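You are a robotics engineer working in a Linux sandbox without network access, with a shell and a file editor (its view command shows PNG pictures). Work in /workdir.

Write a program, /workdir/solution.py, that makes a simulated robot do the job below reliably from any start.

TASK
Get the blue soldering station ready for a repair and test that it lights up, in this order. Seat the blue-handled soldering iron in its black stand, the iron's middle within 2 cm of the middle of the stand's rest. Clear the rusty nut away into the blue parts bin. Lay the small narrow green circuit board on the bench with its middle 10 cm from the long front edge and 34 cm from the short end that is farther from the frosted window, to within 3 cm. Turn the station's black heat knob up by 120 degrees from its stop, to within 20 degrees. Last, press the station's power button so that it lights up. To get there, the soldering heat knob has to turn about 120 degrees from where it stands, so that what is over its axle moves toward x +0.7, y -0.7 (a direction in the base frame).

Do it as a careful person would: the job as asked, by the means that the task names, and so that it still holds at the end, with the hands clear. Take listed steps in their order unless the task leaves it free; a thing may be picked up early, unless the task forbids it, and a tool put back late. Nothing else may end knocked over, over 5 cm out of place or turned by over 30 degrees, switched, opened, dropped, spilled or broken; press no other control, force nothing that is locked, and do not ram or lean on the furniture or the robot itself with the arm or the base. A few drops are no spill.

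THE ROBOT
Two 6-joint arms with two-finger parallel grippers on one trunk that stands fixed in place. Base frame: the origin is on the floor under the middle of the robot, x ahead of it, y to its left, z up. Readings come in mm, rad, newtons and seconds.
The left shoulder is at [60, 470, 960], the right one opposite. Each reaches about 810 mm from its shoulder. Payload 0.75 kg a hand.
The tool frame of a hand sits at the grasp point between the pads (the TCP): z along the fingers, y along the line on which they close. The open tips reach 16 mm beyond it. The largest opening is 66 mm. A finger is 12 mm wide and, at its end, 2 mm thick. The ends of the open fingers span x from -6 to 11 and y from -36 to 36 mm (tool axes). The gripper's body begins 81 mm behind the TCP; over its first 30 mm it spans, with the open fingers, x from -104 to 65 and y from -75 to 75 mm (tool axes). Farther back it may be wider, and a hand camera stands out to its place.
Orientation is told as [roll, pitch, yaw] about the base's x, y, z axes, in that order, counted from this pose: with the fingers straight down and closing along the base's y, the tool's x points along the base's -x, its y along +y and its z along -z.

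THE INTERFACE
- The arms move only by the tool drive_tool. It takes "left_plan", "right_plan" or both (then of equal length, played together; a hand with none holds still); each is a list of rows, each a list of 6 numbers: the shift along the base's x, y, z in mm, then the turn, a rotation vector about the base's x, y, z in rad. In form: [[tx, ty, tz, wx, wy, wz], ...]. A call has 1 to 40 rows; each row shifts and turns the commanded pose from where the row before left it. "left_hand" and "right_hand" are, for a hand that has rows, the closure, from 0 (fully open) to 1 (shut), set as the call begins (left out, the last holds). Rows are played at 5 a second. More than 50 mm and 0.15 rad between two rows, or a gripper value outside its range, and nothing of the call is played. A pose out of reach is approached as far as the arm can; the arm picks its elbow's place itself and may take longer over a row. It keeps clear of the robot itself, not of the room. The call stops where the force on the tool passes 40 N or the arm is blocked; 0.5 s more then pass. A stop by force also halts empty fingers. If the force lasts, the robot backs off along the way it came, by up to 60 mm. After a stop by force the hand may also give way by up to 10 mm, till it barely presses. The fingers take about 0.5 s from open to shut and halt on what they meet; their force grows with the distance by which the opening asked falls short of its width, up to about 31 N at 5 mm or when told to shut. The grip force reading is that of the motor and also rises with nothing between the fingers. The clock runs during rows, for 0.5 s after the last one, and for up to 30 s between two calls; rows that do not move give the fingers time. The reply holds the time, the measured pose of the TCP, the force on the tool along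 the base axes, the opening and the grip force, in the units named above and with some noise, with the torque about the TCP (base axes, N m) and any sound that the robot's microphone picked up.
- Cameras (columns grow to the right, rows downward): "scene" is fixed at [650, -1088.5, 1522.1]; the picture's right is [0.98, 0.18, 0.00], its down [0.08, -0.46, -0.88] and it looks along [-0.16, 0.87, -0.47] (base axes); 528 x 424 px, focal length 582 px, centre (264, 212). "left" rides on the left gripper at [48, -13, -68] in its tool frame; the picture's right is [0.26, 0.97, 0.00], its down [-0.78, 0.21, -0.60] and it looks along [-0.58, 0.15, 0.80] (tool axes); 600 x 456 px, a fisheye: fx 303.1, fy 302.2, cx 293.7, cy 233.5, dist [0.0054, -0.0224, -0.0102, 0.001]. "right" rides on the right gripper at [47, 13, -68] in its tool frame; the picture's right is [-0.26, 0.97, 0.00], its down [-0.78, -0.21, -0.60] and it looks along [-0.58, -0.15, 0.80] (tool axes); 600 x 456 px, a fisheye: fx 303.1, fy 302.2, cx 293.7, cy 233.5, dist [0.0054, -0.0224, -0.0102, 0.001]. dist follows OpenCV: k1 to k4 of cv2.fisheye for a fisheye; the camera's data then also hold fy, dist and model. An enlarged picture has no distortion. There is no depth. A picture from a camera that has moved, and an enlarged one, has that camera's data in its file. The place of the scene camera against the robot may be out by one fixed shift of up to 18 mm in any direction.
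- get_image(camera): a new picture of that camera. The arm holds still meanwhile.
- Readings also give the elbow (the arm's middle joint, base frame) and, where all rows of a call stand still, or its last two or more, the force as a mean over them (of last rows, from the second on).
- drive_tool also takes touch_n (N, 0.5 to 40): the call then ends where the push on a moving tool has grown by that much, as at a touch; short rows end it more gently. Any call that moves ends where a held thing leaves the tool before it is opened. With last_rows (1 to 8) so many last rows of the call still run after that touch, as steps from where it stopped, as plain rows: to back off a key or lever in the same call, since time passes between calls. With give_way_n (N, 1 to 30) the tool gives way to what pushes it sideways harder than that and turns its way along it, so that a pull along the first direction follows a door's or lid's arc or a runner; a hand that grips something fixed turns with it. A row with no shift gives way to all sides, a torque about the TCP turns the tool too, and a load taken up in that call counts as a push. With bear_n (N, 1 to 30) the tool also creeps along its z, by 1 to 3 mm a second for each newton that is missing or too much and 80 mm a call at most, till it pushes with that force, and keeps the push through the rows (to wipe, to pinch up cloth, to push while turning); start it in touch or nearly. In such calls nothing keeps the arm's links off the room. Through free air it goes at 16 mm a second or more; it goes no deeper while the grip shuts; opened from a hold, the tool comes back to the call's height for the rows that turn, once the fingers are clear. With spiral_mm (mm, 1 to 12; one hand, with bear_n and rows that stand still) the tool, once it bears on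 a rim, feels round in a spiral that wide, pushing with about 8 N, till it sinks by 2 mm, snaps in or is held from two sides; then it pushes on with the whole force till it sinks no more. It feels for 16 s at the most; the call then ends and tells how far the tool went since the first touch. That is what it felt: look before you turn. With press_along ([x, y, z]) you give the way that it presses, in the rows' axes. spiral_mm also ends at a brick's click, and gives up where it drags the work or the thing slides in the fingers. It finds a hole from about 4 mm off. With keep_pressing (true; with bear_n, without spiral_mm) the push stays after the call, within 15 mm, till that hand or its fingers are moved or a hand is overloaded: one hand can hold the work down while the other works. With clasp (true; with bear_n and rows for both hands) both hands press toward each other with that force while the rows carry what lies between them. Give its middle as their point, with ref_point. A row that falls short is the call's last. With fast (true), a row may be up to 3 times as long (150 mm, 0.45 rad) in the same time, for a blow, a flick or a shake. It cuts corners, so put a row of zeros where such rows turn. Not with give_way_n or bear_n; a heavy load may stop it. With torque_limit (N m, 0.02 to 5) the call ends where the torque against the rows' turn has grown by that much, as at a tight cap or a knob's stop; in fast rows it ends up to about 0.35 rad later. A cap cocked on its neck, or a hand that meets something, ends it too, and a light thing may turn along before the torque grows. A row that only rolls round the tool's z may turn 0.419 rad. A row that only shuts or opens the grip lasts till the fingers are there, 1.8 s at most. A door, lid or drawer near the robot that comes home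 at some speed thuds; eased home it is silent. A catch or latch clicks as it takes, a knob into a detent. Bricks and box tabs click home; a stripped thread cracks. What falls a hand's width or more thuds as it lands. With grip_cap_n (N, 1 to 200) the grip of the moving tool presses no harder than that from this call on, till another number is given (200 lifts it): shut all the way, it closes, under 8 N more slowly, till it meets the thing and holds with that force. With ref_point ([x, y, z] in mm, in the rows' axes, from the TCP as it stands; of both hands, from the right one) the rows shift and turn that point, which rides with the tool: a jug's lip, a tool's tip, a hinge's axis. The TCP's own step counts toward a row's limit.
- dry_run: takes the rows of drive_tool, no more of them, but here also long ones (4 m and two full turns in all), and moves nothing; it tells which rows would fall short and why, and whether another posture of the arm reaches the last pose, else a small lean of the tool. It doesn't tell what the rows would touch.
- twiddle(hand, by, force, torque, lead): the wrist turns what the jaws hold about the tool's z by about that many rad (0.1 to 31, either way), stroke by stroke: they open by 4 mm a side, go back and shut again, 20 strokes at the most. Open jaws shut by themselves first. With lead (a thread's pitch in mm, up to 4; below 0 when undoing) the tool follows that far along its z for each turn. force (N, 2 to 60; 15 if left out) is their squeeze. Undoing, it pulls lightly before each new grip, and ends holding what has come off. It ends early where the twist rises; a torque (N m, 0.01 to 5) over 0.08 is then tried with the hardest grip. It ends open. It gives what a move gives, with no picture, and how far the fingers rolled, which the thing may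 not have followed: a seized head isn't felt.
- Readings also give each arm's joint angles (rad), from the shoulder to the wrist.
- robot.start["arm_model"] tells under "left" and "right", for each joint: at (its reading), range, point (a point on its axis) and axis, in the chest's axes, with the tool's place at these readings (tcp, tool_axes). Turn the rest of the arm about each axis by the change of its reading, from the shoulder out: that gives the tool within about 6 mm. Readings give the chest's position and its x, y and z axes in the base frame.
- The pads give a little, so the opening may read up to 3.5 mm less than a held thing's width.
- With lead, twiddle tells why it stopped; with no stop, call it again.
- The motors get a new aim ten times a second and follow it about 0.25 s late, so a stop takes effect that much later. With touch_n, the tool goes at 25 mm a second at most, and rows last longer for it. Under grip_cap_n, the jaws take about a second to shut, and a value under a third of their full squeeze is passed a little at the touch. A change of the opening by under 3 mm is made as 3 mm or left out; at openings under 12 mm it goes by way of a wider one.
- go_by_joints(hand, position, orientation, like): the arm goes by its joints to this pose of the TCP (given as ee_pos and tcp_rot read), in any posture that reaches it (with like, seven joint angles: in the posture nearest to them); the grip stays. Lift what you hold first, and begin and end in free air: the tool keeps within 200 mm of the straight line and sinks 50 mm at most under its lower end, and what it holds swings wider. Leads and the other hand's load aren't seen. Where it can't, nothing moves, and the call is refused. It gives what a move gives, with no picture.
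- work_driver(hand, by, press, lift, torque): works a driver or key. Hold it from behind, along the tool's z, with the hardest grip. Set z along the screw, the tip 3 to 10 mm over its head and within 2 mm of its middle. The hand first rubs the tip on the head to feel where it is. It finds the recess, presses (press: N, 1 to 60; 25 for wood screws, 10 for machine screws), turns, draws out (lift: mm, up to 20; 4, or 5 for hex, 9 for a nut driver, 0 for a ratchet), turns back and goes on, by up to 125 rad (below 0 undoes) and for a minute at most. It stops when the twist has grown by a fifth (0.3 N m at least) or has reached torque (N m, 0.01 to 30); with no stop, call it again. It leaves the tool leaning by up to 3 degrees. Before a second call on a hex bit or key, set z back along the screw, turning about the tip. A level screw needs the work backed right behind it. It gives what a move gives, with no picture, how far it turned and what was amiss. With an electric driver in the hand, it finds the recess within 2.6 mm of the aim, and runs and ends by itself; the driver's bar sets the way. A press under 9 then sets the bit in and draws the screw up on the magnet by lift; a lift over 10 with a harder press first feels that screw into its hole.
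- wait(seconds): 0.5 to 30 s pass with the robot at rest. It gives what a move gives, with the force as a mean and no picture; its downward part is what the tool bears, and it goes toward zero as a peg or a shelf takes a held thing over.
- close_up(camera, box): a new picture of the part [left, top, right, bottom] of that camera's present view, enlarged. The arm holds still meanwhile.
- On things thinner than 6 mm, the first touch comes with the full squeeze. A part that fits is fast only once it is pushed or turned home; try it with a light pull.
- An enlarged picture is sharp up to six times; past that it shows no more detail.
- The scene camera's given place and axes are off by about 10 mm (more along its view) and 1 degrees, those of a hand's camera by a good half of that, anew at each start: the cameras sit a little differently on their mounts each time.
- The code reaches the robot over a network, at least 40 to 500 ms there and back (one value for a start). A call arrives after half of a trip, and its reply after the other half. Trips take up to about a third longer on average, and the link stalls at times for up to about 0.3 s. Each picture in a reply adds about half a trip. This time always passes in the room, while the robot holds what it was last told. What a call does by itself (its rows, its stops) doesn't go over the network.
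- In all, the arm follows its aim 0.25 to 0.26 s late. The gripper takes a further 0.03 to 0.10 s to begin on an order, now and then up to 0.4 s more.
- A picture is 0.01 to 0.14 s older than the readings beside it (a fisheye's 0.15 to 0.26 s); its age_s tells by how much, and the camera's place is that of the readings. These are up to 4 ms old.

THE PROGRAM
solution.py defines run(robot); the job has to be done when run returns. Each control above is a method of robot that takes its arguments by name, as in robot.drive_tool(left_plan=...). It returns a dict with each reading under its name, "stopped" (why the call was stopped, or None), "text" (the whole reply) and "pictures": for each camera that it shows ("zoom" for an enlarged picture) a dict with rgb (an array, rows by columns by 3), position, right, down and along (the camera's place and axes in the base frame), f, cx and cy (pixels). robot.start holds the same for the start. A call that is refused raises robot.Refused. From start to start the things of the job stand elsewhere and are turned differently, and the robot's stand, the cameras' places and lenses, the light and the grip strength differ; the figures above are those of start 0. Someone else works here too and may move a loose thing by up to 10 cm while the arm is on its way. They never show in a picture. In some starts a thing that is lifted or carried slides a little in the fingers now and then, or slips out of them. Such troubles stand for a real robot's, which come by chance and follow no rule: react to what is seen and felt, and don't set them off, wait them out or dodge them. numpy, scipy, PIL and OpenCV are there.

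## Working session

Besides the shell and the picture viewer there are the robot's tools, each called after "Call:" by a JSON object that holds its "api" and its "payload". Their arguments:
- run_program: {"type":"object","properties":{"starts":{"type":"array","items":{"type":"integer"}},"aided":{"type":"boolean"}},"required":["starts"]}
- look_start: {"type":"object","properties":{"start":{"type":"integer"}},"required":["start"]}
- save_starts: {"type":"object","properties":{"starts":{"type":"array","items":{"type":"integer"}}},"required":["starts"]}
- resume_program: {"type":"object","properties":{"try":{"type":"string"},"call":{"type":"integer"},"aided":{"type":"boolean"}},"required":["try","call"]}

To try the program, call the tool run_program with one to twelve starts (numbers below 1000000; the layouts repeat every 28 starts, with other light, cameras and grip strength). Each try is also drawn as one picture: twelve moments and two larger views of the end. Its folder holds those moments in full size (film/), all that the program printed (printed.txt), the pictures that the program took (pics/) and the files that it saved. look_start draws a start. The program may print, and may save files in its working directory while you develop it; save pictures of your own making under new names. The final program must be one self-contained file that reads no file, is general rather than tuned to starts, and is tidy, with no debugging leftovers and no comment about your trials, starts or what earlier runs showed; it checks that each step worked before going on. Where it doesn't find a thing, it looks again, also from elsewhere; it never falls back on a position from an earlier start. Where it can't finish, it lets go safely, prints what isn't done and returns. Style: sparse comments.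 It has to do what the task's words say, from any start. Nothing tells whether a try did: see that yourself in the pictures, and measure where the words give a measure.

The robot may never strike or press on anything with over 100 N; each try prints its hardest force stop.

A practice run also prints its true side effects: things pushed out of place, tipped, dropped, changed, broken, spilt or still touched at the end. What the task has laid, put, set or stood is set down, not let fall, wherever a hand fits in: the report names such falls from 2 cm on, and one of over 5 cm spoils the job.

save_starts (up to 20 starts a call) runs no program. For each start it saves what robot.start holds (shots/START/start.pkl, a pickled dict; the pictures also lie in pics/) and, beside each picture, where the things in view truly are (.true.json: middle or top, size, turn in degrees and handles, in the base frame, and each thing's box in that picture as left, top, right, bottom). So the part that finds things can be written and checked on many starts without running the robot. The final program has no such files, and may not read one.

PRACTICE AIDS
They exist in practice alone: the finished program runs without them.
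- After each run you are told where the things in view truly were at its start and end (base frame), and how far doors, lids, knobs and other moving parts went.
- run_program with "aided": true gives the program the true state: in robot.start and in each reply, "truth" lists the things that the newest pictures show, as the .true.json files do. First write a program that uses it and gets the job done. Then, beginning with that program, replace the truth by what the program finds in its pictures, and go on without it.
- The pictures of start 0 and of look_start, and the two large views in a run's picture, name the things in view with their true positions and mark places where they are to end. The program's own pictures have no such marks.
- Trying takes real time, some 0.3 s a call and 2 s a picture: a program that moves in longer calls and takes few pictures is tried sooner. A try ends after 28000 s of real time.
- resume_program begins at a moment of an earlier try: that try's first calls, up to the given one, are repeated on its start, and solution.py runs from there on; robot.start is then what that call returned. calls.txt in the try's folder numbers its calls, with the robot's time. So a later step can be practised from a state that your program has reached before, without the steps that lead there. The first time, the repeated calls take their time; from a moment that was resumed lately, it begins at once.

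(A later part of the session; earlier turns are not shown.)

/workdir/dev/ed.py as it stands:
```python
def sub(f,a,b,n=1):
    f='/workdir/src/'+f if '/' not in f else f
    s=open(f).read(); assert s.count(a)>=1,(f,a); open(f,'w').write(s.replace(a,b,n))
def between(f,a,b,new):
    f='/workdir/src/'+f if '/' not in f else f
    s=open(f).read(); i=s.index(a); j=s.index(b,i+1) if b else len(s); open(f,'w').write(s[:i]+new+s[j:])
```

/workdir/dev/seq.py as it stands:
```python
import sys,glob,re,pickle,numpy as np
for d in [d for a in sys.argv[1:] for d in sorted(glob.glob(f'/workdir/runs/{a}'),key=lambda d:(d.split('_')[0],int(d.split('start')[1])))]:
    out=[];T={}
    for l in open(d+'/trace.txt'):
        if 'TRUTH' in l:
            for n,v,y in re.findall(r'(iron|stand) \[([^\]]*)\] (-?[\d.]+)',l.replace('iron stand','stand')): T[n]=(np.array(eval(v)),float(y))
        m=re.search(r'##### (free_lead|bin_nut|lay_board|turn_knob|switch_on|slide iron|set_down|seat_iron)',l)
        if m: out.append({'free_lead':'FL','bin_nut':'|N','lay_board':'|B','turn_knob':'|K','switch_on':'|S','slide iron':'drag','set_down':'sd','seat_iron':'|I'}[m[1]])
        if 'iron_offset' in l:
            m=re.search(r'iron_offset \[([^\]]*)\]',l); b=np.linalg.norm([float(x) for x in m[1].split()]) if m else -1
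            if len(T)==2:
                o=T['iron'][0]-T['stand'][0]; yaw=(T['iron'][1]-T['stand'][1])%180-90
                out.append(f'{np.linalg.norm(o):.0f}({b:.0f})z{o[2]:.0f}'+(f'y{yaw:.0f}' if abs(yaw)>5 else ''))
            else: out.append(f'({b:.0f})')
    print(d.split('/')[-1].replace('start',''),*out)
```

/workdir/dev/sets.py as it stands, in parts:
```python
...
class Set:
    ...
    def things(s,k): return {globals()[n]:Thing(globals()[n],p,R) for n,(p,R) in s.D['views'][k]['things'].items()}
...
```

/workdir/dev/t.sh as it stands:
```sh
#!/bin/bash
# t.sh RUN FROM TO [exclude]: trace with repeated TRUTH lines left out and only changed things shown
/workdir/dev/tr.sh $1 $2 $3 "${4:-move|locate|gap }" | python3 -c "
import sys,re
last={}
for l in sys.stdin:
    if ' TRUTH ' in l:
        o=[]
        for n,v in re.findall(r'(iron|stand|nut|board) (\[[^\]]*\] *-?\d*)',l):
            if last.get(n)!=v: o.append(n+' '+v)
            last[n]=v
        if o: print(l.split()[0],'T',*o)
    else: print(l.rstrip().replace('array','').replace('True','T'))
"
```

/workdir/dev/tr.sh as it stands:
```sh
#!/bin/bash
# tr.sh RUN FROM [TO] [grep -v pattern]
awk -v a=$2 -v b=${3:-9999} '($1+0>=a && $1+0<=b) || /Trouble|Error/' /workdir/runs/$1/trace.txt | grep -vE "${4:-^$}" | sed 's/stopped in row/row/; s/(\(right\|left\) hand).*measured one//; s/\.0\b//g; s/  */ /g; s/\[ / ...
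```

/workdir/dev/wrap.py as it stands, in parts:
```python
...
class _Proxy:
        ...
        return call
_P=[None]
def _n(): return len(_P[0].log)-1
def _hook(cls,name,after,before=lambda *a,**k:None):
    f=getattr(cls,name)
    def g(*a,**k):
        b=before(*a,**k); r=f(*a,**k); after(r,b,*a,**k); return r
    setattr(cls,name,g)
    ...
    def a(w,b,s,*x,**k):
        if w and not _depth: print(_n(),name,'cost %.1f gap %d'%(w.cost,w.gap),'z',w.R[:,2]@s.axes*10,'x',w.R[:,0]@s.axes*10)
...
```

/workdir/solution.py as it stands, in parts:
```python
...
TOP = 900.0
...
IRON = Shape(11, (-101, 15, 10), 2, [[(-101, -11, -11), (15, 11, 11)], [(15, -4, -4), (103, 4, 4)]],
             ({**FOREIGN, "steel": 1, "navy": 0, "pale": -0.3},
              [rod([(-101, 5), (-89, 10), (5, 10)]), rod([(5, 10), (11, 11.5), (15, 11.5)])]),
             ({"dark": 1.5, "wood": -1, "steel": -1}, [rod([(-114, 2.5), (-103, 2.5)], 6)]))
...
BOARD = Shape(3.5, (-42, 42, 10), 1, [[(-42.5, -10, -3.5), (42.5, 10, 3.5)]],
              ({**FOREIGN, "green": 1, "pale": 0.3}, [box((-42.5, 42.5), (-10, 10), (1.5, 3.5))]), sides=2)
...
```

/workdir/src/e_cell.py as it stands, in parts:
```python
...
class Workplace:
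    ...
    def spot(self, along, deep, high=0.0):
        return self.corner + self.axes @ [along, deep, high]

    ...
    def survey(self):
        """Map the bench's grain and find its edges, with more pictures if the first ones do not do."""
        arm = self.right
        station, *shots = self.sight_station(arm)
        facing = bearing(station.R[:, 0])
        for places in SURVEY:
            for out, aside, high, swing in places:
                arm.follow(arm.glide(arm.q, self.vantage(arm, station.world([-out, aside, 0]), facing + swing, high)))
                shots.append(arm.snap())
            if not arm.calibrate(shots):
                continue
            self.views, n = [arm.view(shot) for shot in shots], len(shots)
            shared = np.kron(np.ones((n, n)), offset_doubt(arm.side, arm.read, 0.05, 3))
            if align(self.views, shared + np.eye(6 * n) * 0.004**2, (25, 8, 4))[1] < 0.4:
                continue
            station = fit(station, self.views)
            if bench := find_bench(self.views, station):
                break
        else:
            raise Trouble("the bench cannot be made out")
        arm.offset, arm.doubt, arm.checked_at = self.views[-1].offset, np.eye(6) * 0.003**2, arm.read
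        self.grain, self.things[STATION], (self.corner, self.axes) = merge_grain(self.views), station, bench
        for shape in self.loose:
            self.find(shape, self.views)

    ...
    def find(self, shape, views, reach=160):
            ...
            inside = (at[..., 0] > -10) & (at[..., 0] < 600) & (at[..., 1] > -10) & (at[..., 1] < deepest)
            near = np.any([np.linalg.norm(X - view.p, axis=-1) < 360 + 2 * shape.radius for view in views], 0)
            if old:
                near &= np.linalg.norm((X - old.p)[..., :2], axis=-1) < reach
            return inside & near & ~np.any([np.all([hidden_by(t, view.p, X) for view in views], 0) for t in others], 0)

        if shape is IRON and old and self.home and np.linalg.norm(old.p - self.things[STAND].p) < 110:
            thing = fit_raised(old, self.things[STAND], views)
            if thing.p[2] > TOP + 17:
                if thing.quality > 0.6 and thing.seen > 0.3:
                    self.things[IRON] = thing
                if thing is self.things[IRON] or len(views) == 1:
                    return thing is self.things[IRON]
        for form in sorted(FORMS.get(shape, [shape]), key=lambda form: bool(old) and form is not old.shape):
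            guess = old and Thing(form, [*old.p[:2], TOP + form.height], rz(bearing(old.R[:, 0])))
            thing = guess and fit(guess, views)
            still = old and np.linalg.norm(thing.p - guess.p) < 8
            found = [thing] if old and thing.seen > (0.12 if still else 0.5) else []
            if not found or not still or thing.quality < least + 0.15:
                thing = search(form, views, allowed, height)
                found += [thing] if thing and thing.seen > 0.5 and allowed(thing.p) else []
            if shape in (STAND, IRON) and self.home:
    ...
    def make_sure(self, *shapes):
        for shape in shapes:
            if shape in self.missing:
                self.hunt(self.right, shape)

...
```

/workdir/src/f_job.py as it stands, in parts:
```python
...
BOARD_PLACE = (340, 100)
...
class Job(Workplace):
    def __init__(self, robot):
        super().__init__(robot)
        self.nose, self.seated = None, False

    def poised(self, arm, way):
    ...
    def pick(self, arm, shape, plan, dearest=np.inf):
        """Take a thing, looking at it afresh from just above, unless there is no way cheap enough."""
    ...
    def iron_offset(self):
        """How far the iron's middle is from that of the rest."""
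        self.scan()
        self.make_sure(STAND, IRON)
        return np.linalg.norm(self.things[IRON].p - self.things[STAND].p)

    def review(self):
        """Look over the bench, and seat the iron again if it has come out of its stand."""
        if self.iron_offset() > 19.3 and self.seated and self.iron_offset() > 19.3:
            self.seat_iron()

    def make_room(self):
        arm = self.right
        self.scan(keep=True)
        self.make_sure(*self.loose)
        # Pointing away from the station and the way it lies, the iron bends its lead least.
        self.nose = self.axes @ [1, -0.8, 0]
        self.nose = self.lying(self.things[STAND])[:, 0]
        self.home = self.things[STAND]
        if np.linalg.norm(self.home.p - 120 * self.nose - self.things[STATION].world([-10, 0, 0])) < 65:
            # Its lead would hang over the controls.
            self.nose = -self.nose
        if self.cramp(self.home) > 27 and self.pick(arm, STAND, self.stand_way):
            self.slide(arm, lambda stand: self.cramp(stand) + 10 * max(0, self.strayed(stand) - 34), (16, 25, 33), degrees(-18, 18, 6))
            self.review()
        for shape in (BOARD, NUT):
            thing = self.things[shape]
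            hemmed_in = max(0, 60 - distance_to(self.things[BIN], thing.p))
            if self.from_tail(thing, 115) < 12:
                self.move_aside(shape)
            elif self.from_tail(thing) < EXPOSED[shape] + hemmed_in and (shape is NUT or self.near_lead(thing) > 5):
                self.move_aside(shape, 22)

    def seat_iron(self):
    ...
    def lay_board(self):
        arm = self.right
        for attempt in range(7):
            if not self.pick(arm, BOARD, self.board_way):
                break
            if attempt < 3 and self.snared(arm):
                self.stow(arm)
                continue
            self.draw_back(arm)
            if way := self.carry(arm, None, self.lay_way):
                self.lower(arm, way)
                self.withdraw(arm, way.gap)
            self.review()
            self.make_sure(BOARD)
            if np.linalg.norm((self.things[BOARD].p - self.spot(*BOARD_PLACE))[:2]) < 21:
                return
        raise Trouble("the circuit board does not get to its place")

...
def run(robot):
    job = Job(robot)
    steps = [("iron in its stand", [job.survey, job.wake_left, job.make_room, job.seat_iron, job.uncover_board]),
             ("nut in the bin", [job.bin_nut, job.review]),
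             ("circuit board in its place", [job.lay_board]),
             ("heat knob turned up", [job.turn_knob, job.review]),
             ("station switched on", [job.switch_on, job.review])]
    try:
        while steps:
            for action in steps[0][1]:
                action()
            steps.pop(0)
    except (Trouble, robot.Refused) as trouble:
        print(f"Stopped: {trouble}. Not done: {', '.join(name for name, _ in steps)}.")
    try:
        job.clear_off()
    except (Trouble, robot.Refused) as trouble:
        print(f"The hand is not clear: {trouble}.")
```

```bash
cd /workdir; grep -h " STOP " runs/025_start76/trace.txt | cut -c1-90; python3 - <<'E'
import sys; sys.path.insert(0,'dev')
from ed import *
sub('e_cell.py','''            if thing.p[2] > TOP + 17:
                if thing.quality > 0.6 and thing.seen > 0.3:
                    self.things[IRON] = thing
                if thing is self.things[IRON] or len(views) == 1:
                    return thing is self.things[IRON]
''','''            raised = thing.p[2] > TOP + 17
            if raised and thing.quality > 0.6 and thing.seen > 0.3:
                self.things[IRON] = thing
                return True
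            if raised and len(views) == 1:
                return False
''')
sub('f_job.py','''        self.nose, self.seated = None, False
''','''        self.nose, self.seated, self.laid = None, False, False
''')
between('f_job.py','    def review(self):','    def make_room(self):','''    def board_offset(self):
        self.make_sure(BOARD)
        return np.linalg.norm((self.things[BOARD].p - self.spot(*BOARD_PLACE))[:2])

    def review(self):
        """Look over the bench, and put the iron and the board back if they have left their places."""
        if self.iron_offset() > 19.3 and self.seated and self.iron_offset() > 19.3:
            self.seat_iron()
        if self.laid and self.board_offset() > 27:
            self.lay_board()

''')
sub('f_job.py','''        arm = self.right
        for attempt in range(7):
            if not self.pick(arm, BOARD''','''        arm, self.laid = self.right, False
        for attempt in range(7):
            if not self.pick(arm, BOARD''')
sub('f_job.py','''            self.make_sure(BOARD)
            if np.linalg.norm((self.things[BOARD].p - self.spot(*BOARD_PLACE))[:2]) < 21:
                return
''','''            if self.board_offset() < 21:
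                self.laid = True
                return
''')
sub('f_job.py','except (Trouble, robot.Refused) as trouble:','except Exception as trouble:',2)
sub('/workdir/dev/wrap.py','_P=[None]\n','''_P=[None]
_print=print
def print(*a,**k):
    _print(*a,**k)
    if a and isinstance(a[0],str) and a[0].startswith(('Stopped','The hand')): _print(_tb.format_exc())
''')
E
cat dev/build.sh; dev/build.sh; python3 -m pyflakes solution.py 2>&1 | head; dev/t.sh 025_start64 95 300 'locate|find|move|gap|scan|way|load' | cut -c1-130 | head -40
```

```text
62 STOP stopped in row 31 (right hand): the held thing left the tool; the commanded pose i
83 STOP stopped in row 10 (right hand): the held thing left the tool; the commanded pose i
#!/bin/bash
# build.sh [final]: the practice build sends its chatter to trace.txt
cd /workdir
if [ "$1" = final ]; then cat src/*.py > solution.py; else
{ cat src/*.py; sed 's/\bprint(/_say(/g' dev/wrap.py; cat <<'PY'
def _say(*a):
    with open('trace.txt','a') as f: print(*a,file=f)
PY
} > solution.py; fi
python3 -c "exec(open('solution.py').read())"
python3.13: No module named pyflakes
96 T iron [636,-283,911] -40 stand [469,-54,931] 153 nut [470,132,906] -177 board [573,-108,903] 45
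104 iron_offset [133.4 247.9 -20 ] strayed 0 ('q 0.73','dir',([2.4,9.7,0 ]))
112 T iron [469,-55,981] -116
112 ##### hunt stand
114 T iron [505,-158,1058] -104
116 T iron [466,-55,979] -118
125 T iron [462,-66,936] -118 stand [465,-59,931] 153
135 iron_offset [8.5 0.1 4.1] strayed 6 ('q 0.84','dir',([9.9,-0.2,-1.1]))
135 ##### uncover_board
135 ##### bin_nut
144 snared False near 84 gate 0
147 T nut [651,174,1068] -102
147 stays T
154 T nut [655,170,910] -83
154 shows_nut T
157 ##### review
171 iron_offset [9.6 -0.1 5 ] strayed 5 ('q 0.83','dir',([9.9,-0.1,-1.1]))
171 ##### lay_board
179 snared False near 69 gate 0
182 T board [607,-190,931] 45
187 ##### review
190 T board [609,-189,903] 44
200 iron_offset [8.1 0.1 5 ] strayed 6 ('q 0.84','dir',([10 ,-0.2,-1 ]))
200 ##### turn_knob
203 pointer -122
211 STOP row 3 [[0.6,0.1,0.1],[-29.2,-20,-2.5]]
212 STOP row 4 [[0,-0.6,0],[-30.6,-18.9,-1.4]]
216 pointer -99
224 pointer -77
234 pointer -57.0
238 STOP row 5 [[-0.5,0,-0.2],[22.4,17.5,4.4]]
239 STOP row 3 [[0.1,-0.2,1.1],[22.6,16.2,5.1]]
244 pointer -39
252 pointer -22
260 pointer -7
260 ##### review
273 iron_offset [7.6 -0.2 5.5] strayed 6 ('q 0.84','dir',([10 ,-0.1,-0.8]))
273 ##### switch_on
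276 lit False
289 lit T
```

Call:
{"api": "run_program", "payload": {"starts": [57,58,60,62,63,66,68,69,71,72,74,75], "aided": true}}

```text
start 57: the program ran to its end; ended at 726 s after 292 calls; force stops 0; side effects: none; picture: runs/026_start57/film.png
truly, at the start (base frame, mm): soldering iron middle [604.0, -278.0, 911.0], turned -45.0 degrees; iron stand top [404.0, -146.0, 931.0], turned -8.0 degrees; rusty nut middle [407.0, 53.0, 906.0], turned -155.0 degrees; salvage bin middle [589.0, 168.0, 962.0], turned 128.0 degrees; green circuit board middle [321.0, -13.0, 903.0], turned 45.0 degrees; soldering heat knob middle [671.0, -73.0, 926.0], turned to 0.0 degrees (shut 0.0, open 240.0); soldering station power button middle [632.0, -27.0, 926.0], slid to -0.0 (shut 0.0, open 2.0); soldering iron stand middle [408.0, -117.0, 924.0], turned -8.0 degrees; soldering iron lead middle [530.0, -125.0, 907.0]
truly, at the end (base frame, mm): soldering iron middle [402.0, -160.0, 936.0], turned -98.0 degrees; iron stand top [404.0, -147.0, 931.0], turned -8.0 degrees; rusty nut middle [622.0, 129.0, 910.0], turned 38.0 degrees; salvage bin middle [589.0, 168.0, 963.0], turned 128.0 degrees; green circuit board middle [570.0, -223.0, 903.0], turned 45.0 degrees; soldering heat knob middle [671.0, -75.0, 926.0], turned to 120.2 degrees (shut 0.0, open 240.0); soldering station power button middle [632.0, -29.0, 926.0], slid to -0.0 (shut 0.0, open 2.0); soldering iron stand middle [408.0, -117.0, 924.0], turned -8.0 degrees
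truly, parts that move: soldering heat knob turns from 0 (shut) to 240 (open) degrees: 0 at the start, 0 to 120.2 on the way, 120.2 at the end; soldering station power button slides from 0 (shut) to 2 (open) mm: -0 at the start, -0 to 0.5 on the way, -0 at the end; left test bench drawer slides from 0 (shut) to 415 (open) mm: 0 at the start, 0 to 0 on the way, 0 at the end

start 58: the program ran to its end; ended at 707 s after 295 calls; force stops 2, the hardest at 40 N; side effects: none; picture: runs/026_start58/film.png
truly, at the start (base frame, mm): soldering iron middle [695.0, -147.0, 911.0], turned -45.0 degrees; iron stand top [418.0, -145.0, 931.0], turned -44.0 degrees; rusty nut middle [491.0, -4.0, 906.0], turned -72.0 degrees; salvage bin middle [598.0, 112.0, 962.0], turned -43.0 degrees; green circuit board middle [363.0, -110.0, 903.0], turned 45.0 degrees; soldering heat knob middle [706.0, -108.0, 926.0], turned to 0.0 degrees (shut 0.0, open 240.0); soldering station power button middle [668.0, -62.0, 926.0], slid to -0.0 (shut 0.0, open 2.0); soldering iron stand middle [439.0, -124.0, 924.0], turned -44.0 degrees
truly, at the end (base frame, mm): soldering iron middle [413.0, -153.0, 940.0], turned -131.0 degrees; iron stand top [418.0, -145.0, 931.0], turned -44.0 degrees; rusty nut middle [640.0, 73.0, 910.0], turned 48.0 degrees; salvage bin middle [598.0, 112.0, 963.0], turned -43.0 degrees; green circuit board middle [604.0, -257.0, 903.0], turned 45.0 degrees; soldering heat knob middle [709.0, -108.0, 926.0], turned to 114.2 degrees (shut 0.0, open 240.0); soldering station power button middle [670.0, -61.0, 926.0], slid to -0.0 (shut 0.0, open 2.0); soldering iron stand middle [439.0, -124.0, 924.0], turned -44.0 degrees; soldering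 iron lead middle [513.0, -81.0, 928.0]
truly, parts that move: soldering heat knob turns from 0 (shut) to 240 (open) degrees: 0 at the start, 0 to 114.2 on the way, 114.2 at the end; soldering station power button slides from 0 (shut) to 2 (open) mm: -0 at the start, -0 to 0.6 on the way, -0 at the end; left test bench drawer slides from 0 (shut) to 415 (open) mm: 0 at the start, 0 to 0 on the way, 0 at the end

start 60: the program ran to its end; ended at 510 s after 194 calls; force stops 0; side effects: none; picture: runs/026_start60/film.png
truly, at the start (base frame, mm): soldering iron middle [620.0, -302.0, 911.0], turned -44.0 degrees; iron stand top [436.0, -192.0, 931.0], turned -31.0 degrees; rusty nut middle [396.0, -40.0, 906.0], turned -173.0 degrees; salvage bin middle [566.0, 113.0, 962.0], turned 135.0 degrees; green circuit board middle [339.0, -93.0, 903.0], turned 45.0 degrees; soldering heat knob middle [635.0, -109.0, 926.0], turned to 0.0 degrees (shut 0.0, open 240.0); soldering station power button middle [597.0, -62.0, 926.0], slid to -0.0 (shut 0.0, open 2.0); soldering iron stand middle [452.0, -166.0, 924.0], turned -31.0 degrees; soldering iron lead middle [459.0, -88.0, 917.0]
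truly, at the end (base frame, mm): soldering iron middle [430.0, -205.0, 936.0], turned -118.0 degrees; iron stand top [435.0, -194.0, 931.0], turned -31.0 degrees; rusty nut middle [606.0, 73.0, 910.0], turned -25.0 degrees; salvage bin middle [566.0, 113.0, 963.0], turned 135.0 degrees; green circuit board middle [536.0, -257.0, 903.0], turned 45.0 degrees; soldering heat knob middle [634.0, -109.0, 926.0], turned to 116.5 degrees (shut 0.0, open 240.0); soldering station power button middle [596.0, -62.0, 926.0], slid to -0.0 (shut 0.0, open 2.0); soldering iron stand middle [451.0, -168.0, 924.0], turned -31.0 degrees
truly, parts that move: soldering heat knob turns from 0 (shut) to 240 (open) degrees: 0 at the start, 0 to 116.5 on the way, 116.5 at the end; soldering station power button slides from 0 (shut) to 2 (open) mm: -0 at the start, -0 to 1.2 on the way, -0 at the end; left test bench drawer slides from 0 (shut) to 415 (open) mm: 0 at the start, 0 to 0 on the way, 0 at the end

start 62: the program ran to its end; ended at 612 s after 261 calls; force stops 0; side effects: soldering iron was dropped, not set down; picture: runs/026_start62/film.png
truly, at the start (base frame, mm): soldering iron middle [663.0, -184.0, 911.0], turned -46.0 degrees; iron stand top [349.0, -146.0, 931.0], turned -46.0 degrees; rusty nut middle [354.0, -6.0, 906.0], turned -114.0 degrees; salvage bin middle [566.0, 113.0, 962.0], turned 135.0 degrees; green circuit board middle [442.0, -12.0, 903.0], turned 45.0 degrees; test bench top top [983.0, -389.0, 900.0], turned -45.0 degrees; soldering heat knob middle [635.0, -109.0, 926.0], turned to 0.0 degrees (shut 0.0, open 240.0); soldering station power button middle [597.0, -62.0, 926.0], slid to -0.0 (shut 0.0, open 2.0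); soldering iron stand middle [370.0, -125.0, 924.0], turned -46.0 degrees; soldering iron lead middle [553.0, -117.0, 908.0]
truly, at the end (base frame, mm): soldering iron middle [333.0, -215.0, 581.0], turned -151.0 degrees; iron stand top [356.0, -139.0, 931.0], turned -44.0 degrees; rusty nut middle [354.0, -6.0, 906.0], turned -114.0 degrees; salvage bin middle [563.0, 117.0, 963.0], turned 133.0 degrees; green circuit board middle [628.0, -264.0, 903.0], turned 45.0 degrees; soldering heat knob middle [636.0, -113.0, 926.0], turned to 0.0 degrees (shut 0.0, open 240.0); soldering station power button middle [596.0, -68.0, 926.0], slid to -0.0 (shut 0.0, open 2.0); soldering iron stand middle [377.0, -117.0, 924.0], turned -44.0 degrees; soldering iron lead middle [420.0, -149.0, 863.0]
truly, parts that move: soldering heat knob turns from 0 (shut) to 240 (open) degrees: 0 at the start, 0 to 0 on the way, 0 at the end; soldering station power button slides from 0 (shut) to 2 (open) mm: -0 at the start, -0 to -0 on the way, -0 at the end; left test bench drawer slides from 0 (shut) to 415 (open) mm: 0 at the start, 0 to 0 on the way, 0 at the end
Stopped: the iron is not in sight. Not done: iron in its stand, nut in the bin, circuit board in its place, heat knob turned up, station switched on.

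start 63: the program ran to its end; ended at 561 s after 221 calls; force stops 0; side effects: none; picture: runs/026_start63/film.png
truly, at the start (base frame, mm): soldering iron middle [490.0, -297.0, 911.0], turned -45.0 degrees; iron stand top [321.0, -200.0, 931.0], turned 54.0 degrees; rusty nut middle [364.0, -45.0, 906.0], turned -112.0 degrees; salvage bin middle [530.0, 78.0, 962.0], turned 135.0 degrees; green circuit board middle [282.0, -46.0, 903.0], turned 45.0 degrees; soldering heat knob middle [600.0, -144.0, 926.0], turned to 0.0 degrees (shut 0.0, open 240.0); soldering station power button middle [562.0, -97.0, 926.0], slid to -0.0 (shut 0.0, open 2.0); soldering iron stand middle [297.0, -182.0, 924.0], turned 54.0 degrees; soldering iron lead middle [455.0, -174.0, 909.0]
truly, at the end (base frame, mm): soldering iron middle [329.0, -210.0, 939.0], turned -42.0 degrees; iron stand top [322.0, -200.0, 931.0], turned 55.0 degrees; rusty nut middle [568.0, 45.0, 910.0], turned 44.0 degrees; salvage bin middle [530.0, 78.0, 963.0], turned 135.0 degrees; green circuit board middle [502.0, -292.0, 903.0], turned 75.0 degrees; soldering heat knob middle [599.0, -143.0, 926.0], turned to 117.4 degrees (shut 0.0, open 240.0); soldering station power button middle [561.0, -96.0, 926.0], slid to -0.0 (shut 0.0, open 2.0); soldering iron stand middle [298.0, -182.0, 924.0], turned 55.0 degrees; soldering iron lead middle [367.0, -116.0, 928.0]
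truly, parts that move: soldering heat knob turns from 0 (shut) to 240 (open) degrees: 0 at the start, 0 to 117.4 on the way, 117.4 at the end; soldering station power button slides from 0 (shut) to 2 (open) mm: -0 at the start, -0 to 0.6 on the way, -0 at the end

start 66: the program ran to its end; ended at 532 s after 205 calls; force stops 0; side effects: none; picture: runs/026_start66/film.png
truly, at the start (base frame, mm): soldering iron middle [622.0, -118.0, 912.0], turned -45.0 degrees; iron stand top [449.0, -104.0, 931.0], turned 122.0 degrees; rusty nut middle [377.0, -2.0, 906.0], turned 33.0 degrees; salvage bin middle [550.0, 146.0, 962.0], turned -51.0 degrees; green circuit board middle [335.0, 7.0, 903.0], turned 45.0 degrees; soldering heat knob middle [635.0, -108.0, 926.0], turned to -0.0 degrees (shut 0.0, open 240.0); soldering station power button middle [597.0, -62.0, 926.0], slid to -0.0 (shut 0.0, open 2.0)
truly, at the end (base frame, mm): soldering iron middle [443.0, -109.0, 936.0], turned -146.0 degrees; iron stand top [448.0, -104.0, 931.0], turned 122.0 degrees; rusty nut middle [577.0, 109.0, 910.0], turned 38.0 degrees; salvage bin middle [551.0, 146.0, 963.0], turned -51.0 degrees; green circuit board middle [539.0, -258.0, 903.0], turned 44.0 degrees; soldering heat knob middle [634.0, -108.0, 926.0], turned to 118.5 degrees (shut 0.0, open 240.0); soldering station power button middle [596.0, -62.0, 926.0], slid to -0.0 (shut 0.0, open 2.0); soldering iron stand middle [423.0, -120.0, 924.0], turned 122.0 degrees; soldering iron lead middle [542.0, 62.0, 966.0]
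truly, parts that move: soldering heat knob turns from 0 (shut) to 240 (open) degrees: -0 at the start, -0 to 118.5 on the way, 118.5 at the end; soldering station power button slides from 0 (shut) to 2 (open) mm: -0 at the start, -0 to 0.5 on the way, -0 at the end

start 68: the program ran to its end; ended at 527 s after 196 calls; force stops 0; side effects: none; picture: runs/026_start68/film.png
truly, at the start (base frame, mm): soldering iron middle [626.0, -374.0, 911.0], turned -45.0 degrees; iron stand top [529.0, -154.0, 931.0], turned -39.0 degrees; rusty nut middle [422.0, -21.0, 906.0], turned 1.0 degrees; salvage bin middle [607.0, 135.0, 962.0], turned 142.0 degrees; green circuit board middle [361.0, -60.0, 903.0], turned 45.0 degrees; soldering heat knob middle [706.0, -109.0, 926.0], turned to 0.0 degrees (shut 0.0, open 240.0); soldering station power button middle [668.0, -62.0, 926.0], slid to -0.0 (shut 0.0, open 2.0); soldering iron stand middle [548.0, -131.0, 924.0], turned -39.0 degrees; soldering iron lead middle [569.0, -152.0, 909.0]
truly, at the end (base frame, mm): soldering iron middle [529.0, -161.0, 943.0], turned -122.0 degrees; iron stand top [529.0, -155.0, 931.0], turned -39.0 degrees; rusty nut middle [641.0, 110.0, 910.0], turned -40.0 degrees; salvage bin middle [606.0, 132.0, 963.0], turned 141.0 degrees; green circuit board middle [609.0, -259.0, 903.0], turned 45.0 degrees; soldering heat knob middle [706.0, -108.0, 926.0], turned to 113.4 degrees (shut 0.0, open 240.0); soldering iron stand middle [547.0, -131.0, 924.0], turned -39.0 degrees
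truly, parts that move: soldering heat knob turns from 0 (shut) to 240 (open) degrees: 0 at the start, 0 to 113.5 on the way, 113.4 at the end; soldering station power button slides from 0 (shut) to 2 (open) mm: -0 at the start, -0 to 0.6 on the way, -0 at the end; left test bench drawer slides from 0 (shut) to 415 (open) mm: 0 at the start, 0 to 0 on the way, 0 at the end

start 69: the program ran to its end; ended at 512 s after 226 calls; force stops 0; side effects: none; picture: runs/026_start69/film.png
truly, at the start (base frame, mm): soldering iron middle [585.0, -314.0, 911.0], turned -45.0 degrees; iron stand top [513.0, -73.0, 931.0], turned 11.0 degrees; rusty nut middle [299.0, -26.0, 906.0], turned 44.0 degrees; salvage bin middle [601.0, 148.0, 962.0], turned 135.0 degrees; green circuit board middle [407.0, 16.0, 903.0], turned 45.0 degrees; soldering heat knob middle [671.0, -73.0, 926.0], turned to 0.0 degrees (shut 0.0, open 240.0); soldering station power button middle [632.0, -27.0, 926.0], slid to -0.0 (shut 0.0, open 2.0)
truly, at the end (base frame, mm): soldering iron middle [518.0, -84.0, 936.0], turned -78.0 degrees; iron stand top [515.0, -72.0, 931.0], turned 11.0 degrees; rusty nut middle [634.0, 118.0, 910.0], turned -88.0 degrees; salvage bin middle [601.0, 148.0, 963.0], turned 135.0 degrees; green circuit board middle [572.0, -223.0, 903.0], turned 45.0 degrees; soldering heat knob middle [671.0, -73.0, 926.0], turned to 116.2 degrees (shut 0.0, open 240.0); soldering station power button middle [632.0, -26.0, 926.0], slid to -0.0 (shut 0.0, open 2.0)
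truly, parts that move: soldering heat knob turns from 0 (shut) to 240 (open) degrees: 0 at the start, 0 to 116.2 on the way, 116.2 at the end; soldering station power button slides from 0 (shut) to 2 (open) mm: -0 at the start, -0 to 1 on the way, -0 at the end; left test bench drawer slides from 0 (shut) to 415 (open) mm: 0 at the start, 0 to 0 on the way, 0 at the end

start 71: the program ran to its end; ended at 527 s after 227 calls; force stops 0; side effects: none; picture: runs/026_start71/film.png
truly, at the start (base frame, mm): soldering iron middle [507.0, -387.0, 911.0], turned -45.0 degrees; iron stand top [401.0, -183.0, 931.0], turned -132.0 degrees; rusty nut middle [409.0, -100.0, 906.0], turned 125.0 degrees; salvage bin middle [566.0, 42.0, 962.0], turned 135.0 degrees; green circuit board middle [359.0, -98.0, 903.0], turned 45.0 degrees; soldering heat knob middle [635.0, -179.0, 926.0], turned to 0.0 degrees (shut 0.0, open 240.0); soldering station power button middle [597.0, -133.0, 926.0], slid to -0.0 (shut 0.0, open 2.0); soldering iron stand middle [424.0, -203.0, 924.0], turned -132.0 degrees; soldering iron lead middle [427.0, -207.0, 907.0]
truly, at the end (base frame, mm): soldering iron middle [412.0, -189.0, 936.0], turned -40.0 degrees; iron stand top [406.0, -185.0, 931.0], turned -132.0 degrees; rusty nut middle [594.0, 16.0, 914.0], turned -127.0 degrees; salvage bin middle [566.0, 42.0, 963.0], turned 135.0 degrees; green circuit board middle [536.0, -328.0, 903.0], turned 45.0 degrees; soldering heat knob middle [635.0, -180.0, 926.0], turned to 115.6 degrees (shut 0.0, open 240.0); soldering station power button middle [597.0, -133.0, 926.0], slid to -0.0 (shut 0.0, open 2.0); soldering iron stand middle [428.0, -205.0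, 924.0], turned -132.0 degrees; soldering iron lead middle [408.0, -165.0, 920.0]
truly, parts that move: soldering heat knob turns from 0 (shut) to 240 (open) degrees: 0 at the start, 0 to 115.6 on the way, 115.6 at the end; soldering station power button slides from 0 (shut) to 2 (open) mm: -0 at the start, -0 to 1.1 on the way, -0 at the end

start 72: the program ran to its end; ended at 850 s after 330 calls; force stops 0; side effects: none; picture: runs/026_start72/film.png
truly, at the start (base frame, mm): soldering iron middle [531.0, -343.0, 911.0], turned -45.0 degrees; iron stand top [400.0, -141.0, 931.0], turned 139.0 degrees; rusty nut middle [457.0, -61.0, 906.0], turned 38.0 degrees; salvage bin middle [566.0, 113.0, 962.0], turned 135.0 degrees; green circuit board middle [383.0, -57.0, 903.0], turned 45.0 degrees; soldering heat knob middle [635.0, -108.0, 926.0], turned to 0.0 degrees (shut 0.0, open 240.0); soldering station power button middle [597.0, -62.0, 926.0], slid to -0.0 (shut 0.0, open 2.0); soldering iron stand middle [380.0, -164.0, 924.0], turned 139.0 degrees; soldering iron lead middle [445.0, -161.0, 904.0]
truly, at the end (base frame, mm): soldering iron middle [398.0, -152.0, 940.0], turned -124.0 degrees; iron stand top [399.0, -144.0, 931.0], turned 139.0 degrees; rusty nut middle [597.0, 78.0, 910.0], turned 133.0 degrees; salvage bin middle [566.0, 113.0, 963.0], turned 135.0 degrees; green circuit board middle [538.0, -259.0, 903.0], turned 45.0 degrees; soldering heat knob middle [644.0, -109.0, 926.0], turned to 119.2 degrees (shut 0.0, open 240.0); soldering station power button middle [603.0, -65.0, 926.0], slid to -0.0 (shut 0.0, open 2.0); soldering iron stand middle [379.0, -167.0, 924.0], turned 139.0 degrees;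 soldering iron lead middle [454.0, -65.0, 923.0]
truly, parts that move: soldering heat knob turns from 0 (shut) to 240 (open) degrees: 0 at the start, 0 to 119.2 on the way, 119.2 at the end; soldering station power button slides from 0 (shut) to 2 (open) mm: -0 at the start, -0 to 1.3 on the way, -0 at the end; left test bench drawer slides from 0 (shut) to 415 (open) mm: 0 at the start, 0 to 0 on the way, 0 at the end

start 74: the program ran to its end; ended at 538 s after 233 calls; force stops 0; side effects: none; picture: runs/026_start74/film.png
truly, at the start (base frame, mm): soldering iron middle [642.0, -229.0, 911.0], turned -45.0 degrees; iron stand top [459.0, -15.0, 931.0], turned -42.0 degrees; rusty nut middle [434.0, 105.0, 906.0], turned -65.0 degrees; salvage bin middle [636.0, 184.0, 962.0], turned 135.0 degrees; green circuit board middle [348.0, 4.0, 903.0], turned 45.0 degrees; soldering heat knob middle [706.0, -38.0, 926.0], turned to 0.0 degrees (shut 0.0, open 240.0); soldering station power button middle [668.0, 9.0, 926.0], slid to -0.0 (shut 0.0, open 2.0)
truly, at the end (base frame, mm): soldering iron middle [450.0, -23.0, 937.0], turned -133.0 degrees; iron stand top [459.0, -15.0, 931.0], turned -42.0 degrees; rusty nut middle [673.0, 151.0, 910.0], turned 33.0 degrees; salvage bin middle [636.0, 184.0, 963.0], turned 135.0 degrees; green circuit board middle [600.0, -194.0, 903.0], turned 31.0 degrees; soldering heat knob middle [705.0, -38.0, 926.0], turned to 113.5 degrees (shut 0.0, open 240.0); soldering station power button middle [667.0, 8.0, 926.0], slid to -0.0 (shut 0.0, open 2.0)
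truly, parts that move: soldering heat knob turns from 0 (shut) to 240 (open) degrees: 0 at the start, 0 to 113.5 on the way, 113.5 at the end; soldering station power button slides from 0 (shut) to 2 (open) mm: -0 at the start, -0 to 0.9 on the way, -0 at the end; left test bench drawer slides from 0 (shut) to 415 (open) mm: 0 at the start, 0 to 0 on the way, 0 at the end

start 75: the program ran to its end; ended at 602 s after 259 calls; force stops 0; side effects: none; picture: runs/026_start75/film.png
truly, at the start (base frame, mm): soldering iron middle [576.0, -301.0, 911.0], turned -44.0 degrees; iron stand top [487.0, -20.0, 931.0], turned -106.0 degrees; rusty nut middle [388.0, 45.0, 906.0], turned 20.0 degrees; salvage bin middle [600.0, 189.0, 962.0], turned 135.0 degrees; green circuit board middle [329.0, -47.0, 903.0], turned 45.0 degrees; soldering heat knob middle [671.0, -73.0, 926.0], turned to 0.0 degrees (shut 0.0, open 240.0); soldering station power button middle [632.0, -27.0, 926.0], slid to -0.0 (shut 0.0, open 2.0)
truly, at the end (base frame, mm): soldering iron middle [503.0, -19.0, 938.0], turned -10.0 degrees; iron stand top [495.0, -21.0, 931.0], turned -105.0 degrees; rusty nut middle [640.0, 159.0, 910.0], turned -161.0 degrees; salvage bin middle [600.0, 189.0, 963.0], turned 135.0 degrees; green circuit board middle [573.0, -223.0, 903.0], turned 15.0 degrees; soldering heat knob middle [672.0, -76.0, 926.0], turned to 116.0 degrees (shut 0.0, open 240.0); soldering station power button middle [633.0, -30.0, 926.0], slid to -0.0 (shut 0.0, open 2.0)
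truly, parts that move: soldering heat knob turns from 0 (shut) to 240 (open) degrees: 0 at the start, 0 to 116 on the way, 116 at the end; soldering station power button slides from 0 (shut) to 2 (open) mm: -0 at the start, -0 to 1.1 on the way, -0 at the end; left test bench drawer slides from 0 (shut) to 415 (open) mm: 0 at the start, 0 to 0 on the way, 0 at the end
```

```bash
cd /workdir; python3 dev/seq.py '026*'; dev/t.sh 026_start62 33 300 'locate|find (bin|nut|cboard)|gap 66|scan' | cut -c1-150 | head -150
```

```text
026_57 sd 240(239)z-20y53 sd 240(239)z-20y53 |I 270(269)z-20y53 14(13)z5 |N 14(13)z5 |B 14(13)z5 |K 14(13)z5 |S 14(14)z5
026_58 sd 278(277)z-20y89 sd 278(278)z-20y89 |I 192(192)z-20y85 13(12)z9 |N 13(13)z9 |B 13(12)z9 |K 13(12)z9 |S 13(12)z9
026_60 |I 13(13)z5 |N 13(13)z5 |B 13(13)z5 |K 13(13)z5 |S 13(13)z5
026_62 sd 317(317)z-20y-90 |I sd 320(320)z-20y-87 sd 322(322)z-20y-87 19(18)z17y15 FL 24(21)z23 22(21)z17y9
026_63 sd 196(193)z-20y-9 |I 15(14)z8y-7 |N 15(14)z8y-7 |B 15(15)z8y-7 |K 15(15)z8y-7 |S 15(14)z8y-7
026_66 |I 161(159)z-20y-78 9(10)z5 |N 9(10)z5 |B 9(10)z5 |K 9(10)z5 |S 9(9)z5
026_68 |I 13(12)z12y7 |N 13(12)z12y7 |B 13(12)z12y7 |K 13(14)z12y7 |S 13(13)z12y7
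026_69 sd 252(250)z-20y34 |I 13(13)z5 |N 13(14)z5 |B 13(13)z5 |K 13(13)z5 |S 13(13)z5
026_71 sd 231(229)z-20 |I 9(10)z5 |N 9(10)z5 |B 9(9)z5 |K 9(10)z5 |S 9(9)z5
026_72 sd 242(239)z-20y86 sd 242(238)z-20y86 |I 12(12)z9y7 |N sd 12(12)z9y7 12(12)z9y7 12(12)z9y7 |B 12(13)z9y7 |K 12(13)z9y7 |S 12(13)z9y7
026_74 sd 282(281)z-20y87 |I 13(16)z6 |N 13(16)z6 |B 13(16)z6 |K 13(16)z6 |S 13(15)z6
026_75 sd 295(292)z-20y-28 sd 295(291)z-20y-28 |I 11(11)z7 |N 11(11)z7 |B 11(11)z7 |K 11(11)z7 |S 11(11)z7
33 T iron [663,-184,911] -46 stand [349,-146,931] -46 nut [354,-6,906] -114 board [442,-12,903] 45
33 find stand T [128.1 47.8 31 ] yaw 89 q 1.08 seen 1.00 moved [0 -0.5 0 ]
33 find iron T [376.5 243.7 11 ] yaw 1 q 0.75 seen 1.00 moved [-0.5 0.5 0 ]
33 find cboard T [99.8 208.4 3.5] yaw 90 q 0.89 seen 1.00 moved [-0.5 -0 0 ]
33 ##### move_aside cboard
33 board_way cost 2.7 gap 44 z [-0 3.6 -9.3] x [0 -9.3 -3.6]
34 gap 44 -> 43.9 0.1
35 move R 13 at [431 -24 959] err [0.3 0.2 1.1] F [2 3 6] gap 43.9
36 find cboard T [100.3 208.4 3.5] yaw 90 q 0.85 seen 1.00 moved [0.5 0 0 ]
37 move R 4 at [439 -18 933] err [0.8 0.1 0.2] F [-12 -14 0] gap 43.9
38 move R 4 at [443 -12 919] err [0.7 1.2 3 ] F [-16 -18 -1] gap 43.9
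39 gap 0 -> 18.8 32.8
39 ##### stow
39 snared False near 71 gate 0
40 move R 6 at [434 -23 961] err [-1 1.6 -0.1] F [14 16 -1] gap 18.8
40 ##### set_down
41 move R 23 at [630 -264 953] err [0.4 -0.2 4.1] F [-5 -1 4] gap 18.8
42 T board [629,-266,936] 45
43 move R 3 at [629 -263 933] err [-0.9 1 0.7] F [-2 -0 4] gap 18.8
44 move R 4 at [630 -264 919] err [0.4 0.5 0.8] F [9 4 10] gap 18.8
45 gap 36 -> 35.6 0
46 move R 6 at [619 -275 962] err [1.3 0.2 1 ] F [26 8 1] gap 35.6
46 ##### review
48 move R 27 at [348 -241 1100] err [1.2 -0.4 -0.3] F [12 8 5] gap 65.7
49 T board [628,-264,903] 45
50 move R 13 at [224 -119 1100] err [0.6 0.2 0 ] F [-6 -14 -10] gap 65.7
52 move R 10 at [344 -96 1099] err [1.4 -1.6 -0.7] F [-15 -18 -14] gap 65.7
54 move R 10 at [428 -180 1147] err [-0.5 -0.8 -0.3] F [16 14 11] gap 65.7
56 move R 22 at [445 -127 1094] err [-1 -0.1 -1.9] F [-8 -8 -2] gap 65.7
58 move R 12 at [324 -19 1097] err [-1 0.8 0.3] F [12 23 11] gap 65.7
59 find stand T [127.8 47.8 31 ] yaw 89 q 1.08 seen 1.00 moved [-0.2 0 0 ]
59 find iron T [376.5 242.8 11 ] yaw -0 q 0.76 seen 1.00 moved [0 -1 0]
59 find cboard T [409.9 162.2 3.5] yaw 90 q 0.82 seen 1.00 moved [-0 1.5 0.2]
59 iron_offset [201.2 -243.6 -20 ] strayed 0 ('q 0.76','dir',([0.3,-10 ,0 ]))
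59 ##### seat_iron
59 iron_way cost 13.2 gap 35 z [-0 4.2 -9.1] x [10 -0 -0]
60 gap 35 -> 34.6 0.1
61 move R 33 at [640 -197 963] err [0.9 -0.6 1.2] F [-19 -7 -2] gap 34.6
62 find iron T [377.5 243.3 11 ] yaw -0 q 0.72 seen 1.00 moved [1 0.5 0 ]
64 move R 4 calls 2 at [649 -189 938] err [0.8 0.1 0.8] F [-31 -14 -6] gap 34.6
65 move R 4 at [655 -183 923] err [1.2 0.8 1.7] F [-4 -3 3] gap 34.6
66 gap 0 -> 17.8 32.4
66 seat_way cost 0.2 gap 36 z [-0.8 1 -9.9] x [-0.3 -9.9 -1 ]
67 STOP row 6 [[0.9,-0.5,0.5],[21.2,8.6,4]]
67 move R 28 at [655 -180 948] err [304.4 -34.3 -45.3] F [21 9 4] gap 0 row 6
67 ##### set_down
72 T iron [667,-177,911] -43
82 find stand T [128.1 47.8 31 ] yaw 89 q 1.09 seen 1.00 moved [0.2 -0 0 ]
82 find iron T [374.9 249.9 11 ] yaw 3 q 0.76 seen 1.00 moved [-0.5 3.3 -26.7]
82 find cboard T [409.9 162.7 3.5] yaw 90 q 0.82 seen 1.00 moved [-0 0.5 0 ]
82 iron_offset [206.2 -243.3 -20 ] strayed 0 ('q 0.76','dir',([0.7,-10 ,0 ]))
82 iron_way cost 16.1 gap 35 z [-0.2 4.2 -9.1] x [10 0.5 -0 ]
83 gap 35 -> 35 0
84 move R 34 at [644 -193 963] err [0.2 -1.9 0.5] F [-28 -10 -4] gap 35
85 find iron T [375.8 250 11 ] yaw 2 q 0.72 seen 1.00 moved [1 0.1 0 ]
85 iron_way cost 19.6 gap 35 z [-0.2 4.2 -9.1] x [10 0.4 -0 ]
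86 move R 4 at [640 -189 960] err [0.8 -1.3 -2.2] F [-13 -6 -3] gap 35
87 find iron T [375.3 250.4 11 ] yaw 3 q 0.73 seen 1.00 moved [-0.5 0.4 0 ]
88 move R 4 at [646 -179 939] err [-1.1 -0.8 1.4] F [-28 -13 -5] gap 35
89 move R 4 at [651 -174 923] err [-1.6 -0.9 1.8] F [11 4 8] gap 35
90 gap 0 -> 17.8 33.2
90 seat_way cost 5.1 gap 36 z [-0.8 1 -9.9] x [-0.2 -9.9 -1 ]
91 STOP row 7 [[0.2,-0.1,-0.2],[21.9,10.4,5.3]]
91 move R 28 at [643 -172 953] err [286 -31.3 -43.2] F [22 10 5] gap 0 row 7
91 ##### set_down
95 move R 39 calls 2 at [348 -240 1106] err [1 0.8 6.5] F [14 11 7] gap 65.7
96 T iron [668,-183,911] -43
97 move R 13 at [221 -118 1101] err [-2.6 0.6 1.2] F [-6 -14 -9] gap 65.7
99 move R 10 at [346 -95 1099] err [3.3 -0.3 -1.4] F [2 2 4] gap 65.7
101 move R 10 at [430 -181 1147] err [1.3 -1.2 -0.3] F [18 15 13] gap 65.7
103 move R 22 at [448 -127 1093] err [1.7 -0.1 -2.7] F [1 1 5] gap 65.7
105 move R 12 at [327 -20 1095] err [2.2 -0.3 -1.7] F [13 21 10] gap 65.7
106 find stand T [128.1 47.8 31 ] yaw 89 q 1.08 seen 1.00 moved [0 0 0]
106 find iron T [379.6 247.9 11 ] yaw 3 q 0.75 seen 1.00 moved [10.6 2.8 -29.7]
106 find cboard T [409.9 162.2 3.5] yaw 90 q 0.82 seen 1.00 moved [0 -0.5 0 ]
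106 iron_offset [204.3 -248.1 -20 ] strayed 0 ('q 0.75','dir',([0.7,-10 ,0 ]))
106 iron_way cost 16.1 gap 35 z [-0.2 4.2 -9.1] x [10 0.5 -0 ]
107 gap 35 -> 34.6 0
108 move R 34 at [649 -198 960] err [3.2 -1.3 -2.4] F [12 5 7] gap 34.6
109 find iron T [379.6 248.4 11 ] yaw 3 q 0.72 seen 1.00 moved [-0 0.5 0 ]
109 iron_way cost 19.6 gap 35 z [-0.2 4.2 -9.1] x [10 0.5 -0 ]
110 move R 4 at [642 -192 960] err [0.8 -0.9 -2.3] F [35 14 5] gap 34.6
111 find iron T [380.1 247.5 11 ] yaw 2 q 0.72 seen 1.00 moved [0.5 -0.9 0 ]
115 move R 4 calls 4 at [650 -183 944] err [1.3 0.3 6.1] F [-28 -12 -5] gap 34.6
117 move R 5 calls 2 at [653 -179 923] err [-1.1 -1.5 1.9] F [34 13 2] gap 34.6
118 gap 0 -> 17.8 32.8
118 seat_way cost 5 gap 36 z [-0.8 1.1 -9.9] x [-0.1 -9.9 -1.1]
119 move R 28 at [358 -141 994] err [1.1 -0.9 -2.5] F [13 12 1] gap 17.8
120 T iron [353,-144,984] -136
120 load iron was [15.5 0.1 13.9] now [15.5 0.1 13.9] turn [0 0 0] q 0.00 KEPT
120 ##### hunt stand
121 move R 10 at [405 -234 1077] err [1 0.1 -2.6] F [1 1 -9] gap 17.8
122 T iron [397,-246,1063] -124
122 load iron was [15.5 0.1 13.9] now [15.5 0.1 13.9] turn [0 0 0] q 0.00 KEPT
122 find stand T [127.9 50.3 31 ] yaw 89 q 1.19 seen 0.79 moved [-0.2 2.5 0 ]
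122 seat_way cost 5 gap 36 z [-0.8 1.1 -9.9] x [-0.2 -9.9 -1.1]
124 move R 10 calls 2 at [359 -141 997] err [0.9 -2 0.3] F [5 5 -5] gap 17.8
125 T iron [349,-149,981] -136
125 load iron was [15.5 0.1 13.9] now [16.2 0.1 11.4] turn [-0 9.2 0 ] q 0.89
127 move R 4 calls 2 at [358 -139 970] err [0.4 0 -1.5] F [12 11 0] gap 17.8
129 move R 6 calls 2 at [360 -138 952] err [2.4 1.9 2.7] F [7 5 14] gap 17.2
130 move R 8 at [352 -145 951] err [2.1 1.9 1.5] F [12 13 2] gap 17.2
131 gap 36 -> 36 0
132 move R 6 at [347 -157 994] err [1.3 -0.4 -0.7] F [-1 1 -9] gap 36
135 T iron [353,-153,948] -121 stand [349,-145,931] -46
145 find stand T [128.3 47.6 31 ] yaw 89 q 0.74 seen 0.59 moved [0.5 -2.7 0 ]
145 find iron T [135.8 46.7 46.8] yaw -76 q 0.87 seen 1.00 moved [8.2 7.4 11.1]
145 find cboard T [409.9 162.2 3.5] yaw 90 q 0.82 seen 1.00 moved [0 0 0]
145 iron_offset [-0.7 -7.5 15.8] strayed 1 ('q 0.87','dir',([-9.4,-2.6,2.4]))
145 iron_way cost 5.9 gap 50 z [1.7 0.1 -9.8] x [2.8 -9.6 0.3]
146 gap 50 -> 50.2 0.1
147 move R 17 at [353 -141 995] err [3 0.7 -1.1] F [12 16 2] gap 50.2
148 find iron T [136.6 45.4 47.2] yaw -75 q 0.87 seen 1.00 moved [0.7 -1.3 0.4]
150 move R 4 calls 2 at [352 -146 968] err [-0.3 -0.3 -1.8] F [6 7 3] gap 50.2
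151 move R 4 at [358 -148 952] err [2.5 -0.1 -0.7] F [2 2 6] gap 50.2
152 gap 0 -> 17.5 33.3
152 ##### free_lead
153 move R 14 at [441 -193 1117] err [2.7 0 -2.1] F [-20 -14 -17] gap 17.2
153 seat_way cost 2.5 gap 36 z [0 3.1 -9.5] x [-0.2 -9.5 -3.1]
154 move R 13 at [352 -144 982] err [0.9 0.3 -3 ] F [12 12 1] gap 17.2
155 T iron [349,-148,982] -140 stand [349,-146,931] -46
155 load iron was [7.8 -0 1.4] now [5.5 -0 3.2] turn [-0 -13.2 -0 ] q 0.79
155 ##### hunt stand
156 move R 11 at [408 -232 1076] err [3.9 2.4 -4.5] F [-13 -7 -14] gap 17.2
157 T iron [406,-237,1076] -129
157 load iron was [5.5 -0 3.2] now [5.5 -0 3.2] turn [0 0 0] q 0.79 KEPT
157 find stand T [127.4 50.6 31 ] yaw 90 q 1.07 seen 0.51 moved [-0.9 3 0 ]
157 seat_way cost 0.2 gap 36 z [-0 0.8 -10 ] x [-0 -10 -0.8]
158 move R 11 at [353 -144 983] err [2 -1 -1.8] F [3 1 5] gap 17.2
159 T iron [350,-148,985] -139
159 load iron was [5.5 -0 3.2] now [5.5 -0 3.2] turn [0 0 0] q 0.79 KEPT
160 move R 3 at [353 -144 959] err [1.4 -1.3 -0.9] F [1 1 5] gap 17.2
162 move R 6 calls 2 at [353 -142 943] err [1.7 1.5 4.7] F [6 7 18] gap 16.8
163 move R 8 at [346 -149 944] err [2.4 2.3 5.9] F [12 13 4] gap 16.8
164 gap 36 -> 36 0.5
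165 move R 6 at [344 -152 988] err [1.7 0.1 -0.7] F [-0 -1 -10] gap 36
168 T iron [352,-151,954] -131
178 find stand T [128.6 47.6 31 ] yaw 88 q 0.77 seen 0.62 moved [1.2 -3 0 ]
178 find iron T [133.9 48.4 51.8] yaw -86 q 0.86 seen 1.00 moved [6.6 8.3 11.5]
178 find cboard T [409.9 162.2 3.5] yaw 90 q 0.82 seen 1.00 moved [0 0 0]
178 iron_offset [0.9 -5.3 20.8] strayed 1 ('q 0.86','dir',([-9.4,-1 ,3.1]))
178 iron_way cost 4.7 gap 50 z [0.7 -1 -9.9] x [0.8 -9.9 1.1]
179 gap 50 -> 49.8 0
180 move R 15 at [362 -138 1001] err [3.2 0.8 0.5] F [0 1 3] gap 49.8
181 find iron T [134.5 46.5 52.4] yaw -85 q 0.81 seen 1.00 moved [0.6 -1.9 0.6]
182 move R 4 at [358 -143 973] err [1.5 1 -1.6] F [14 16 2] gap 49.8
184 move R 4 calls 2 at [357 -148 956] err [0.8 -1.5 -0.6] F [10 10 2] gap 49.8
185 gap 0 -> 18.8 32.5
185 seat_way cost 4.4 gap 36 z [-0.7 3.1 -9.5] x [-0.5 -9.5 -3.1]
186 move R 10 at [351 -149 986] err [1.4 -2.3 -0.7] F [12 12 1] gap 18.5
```

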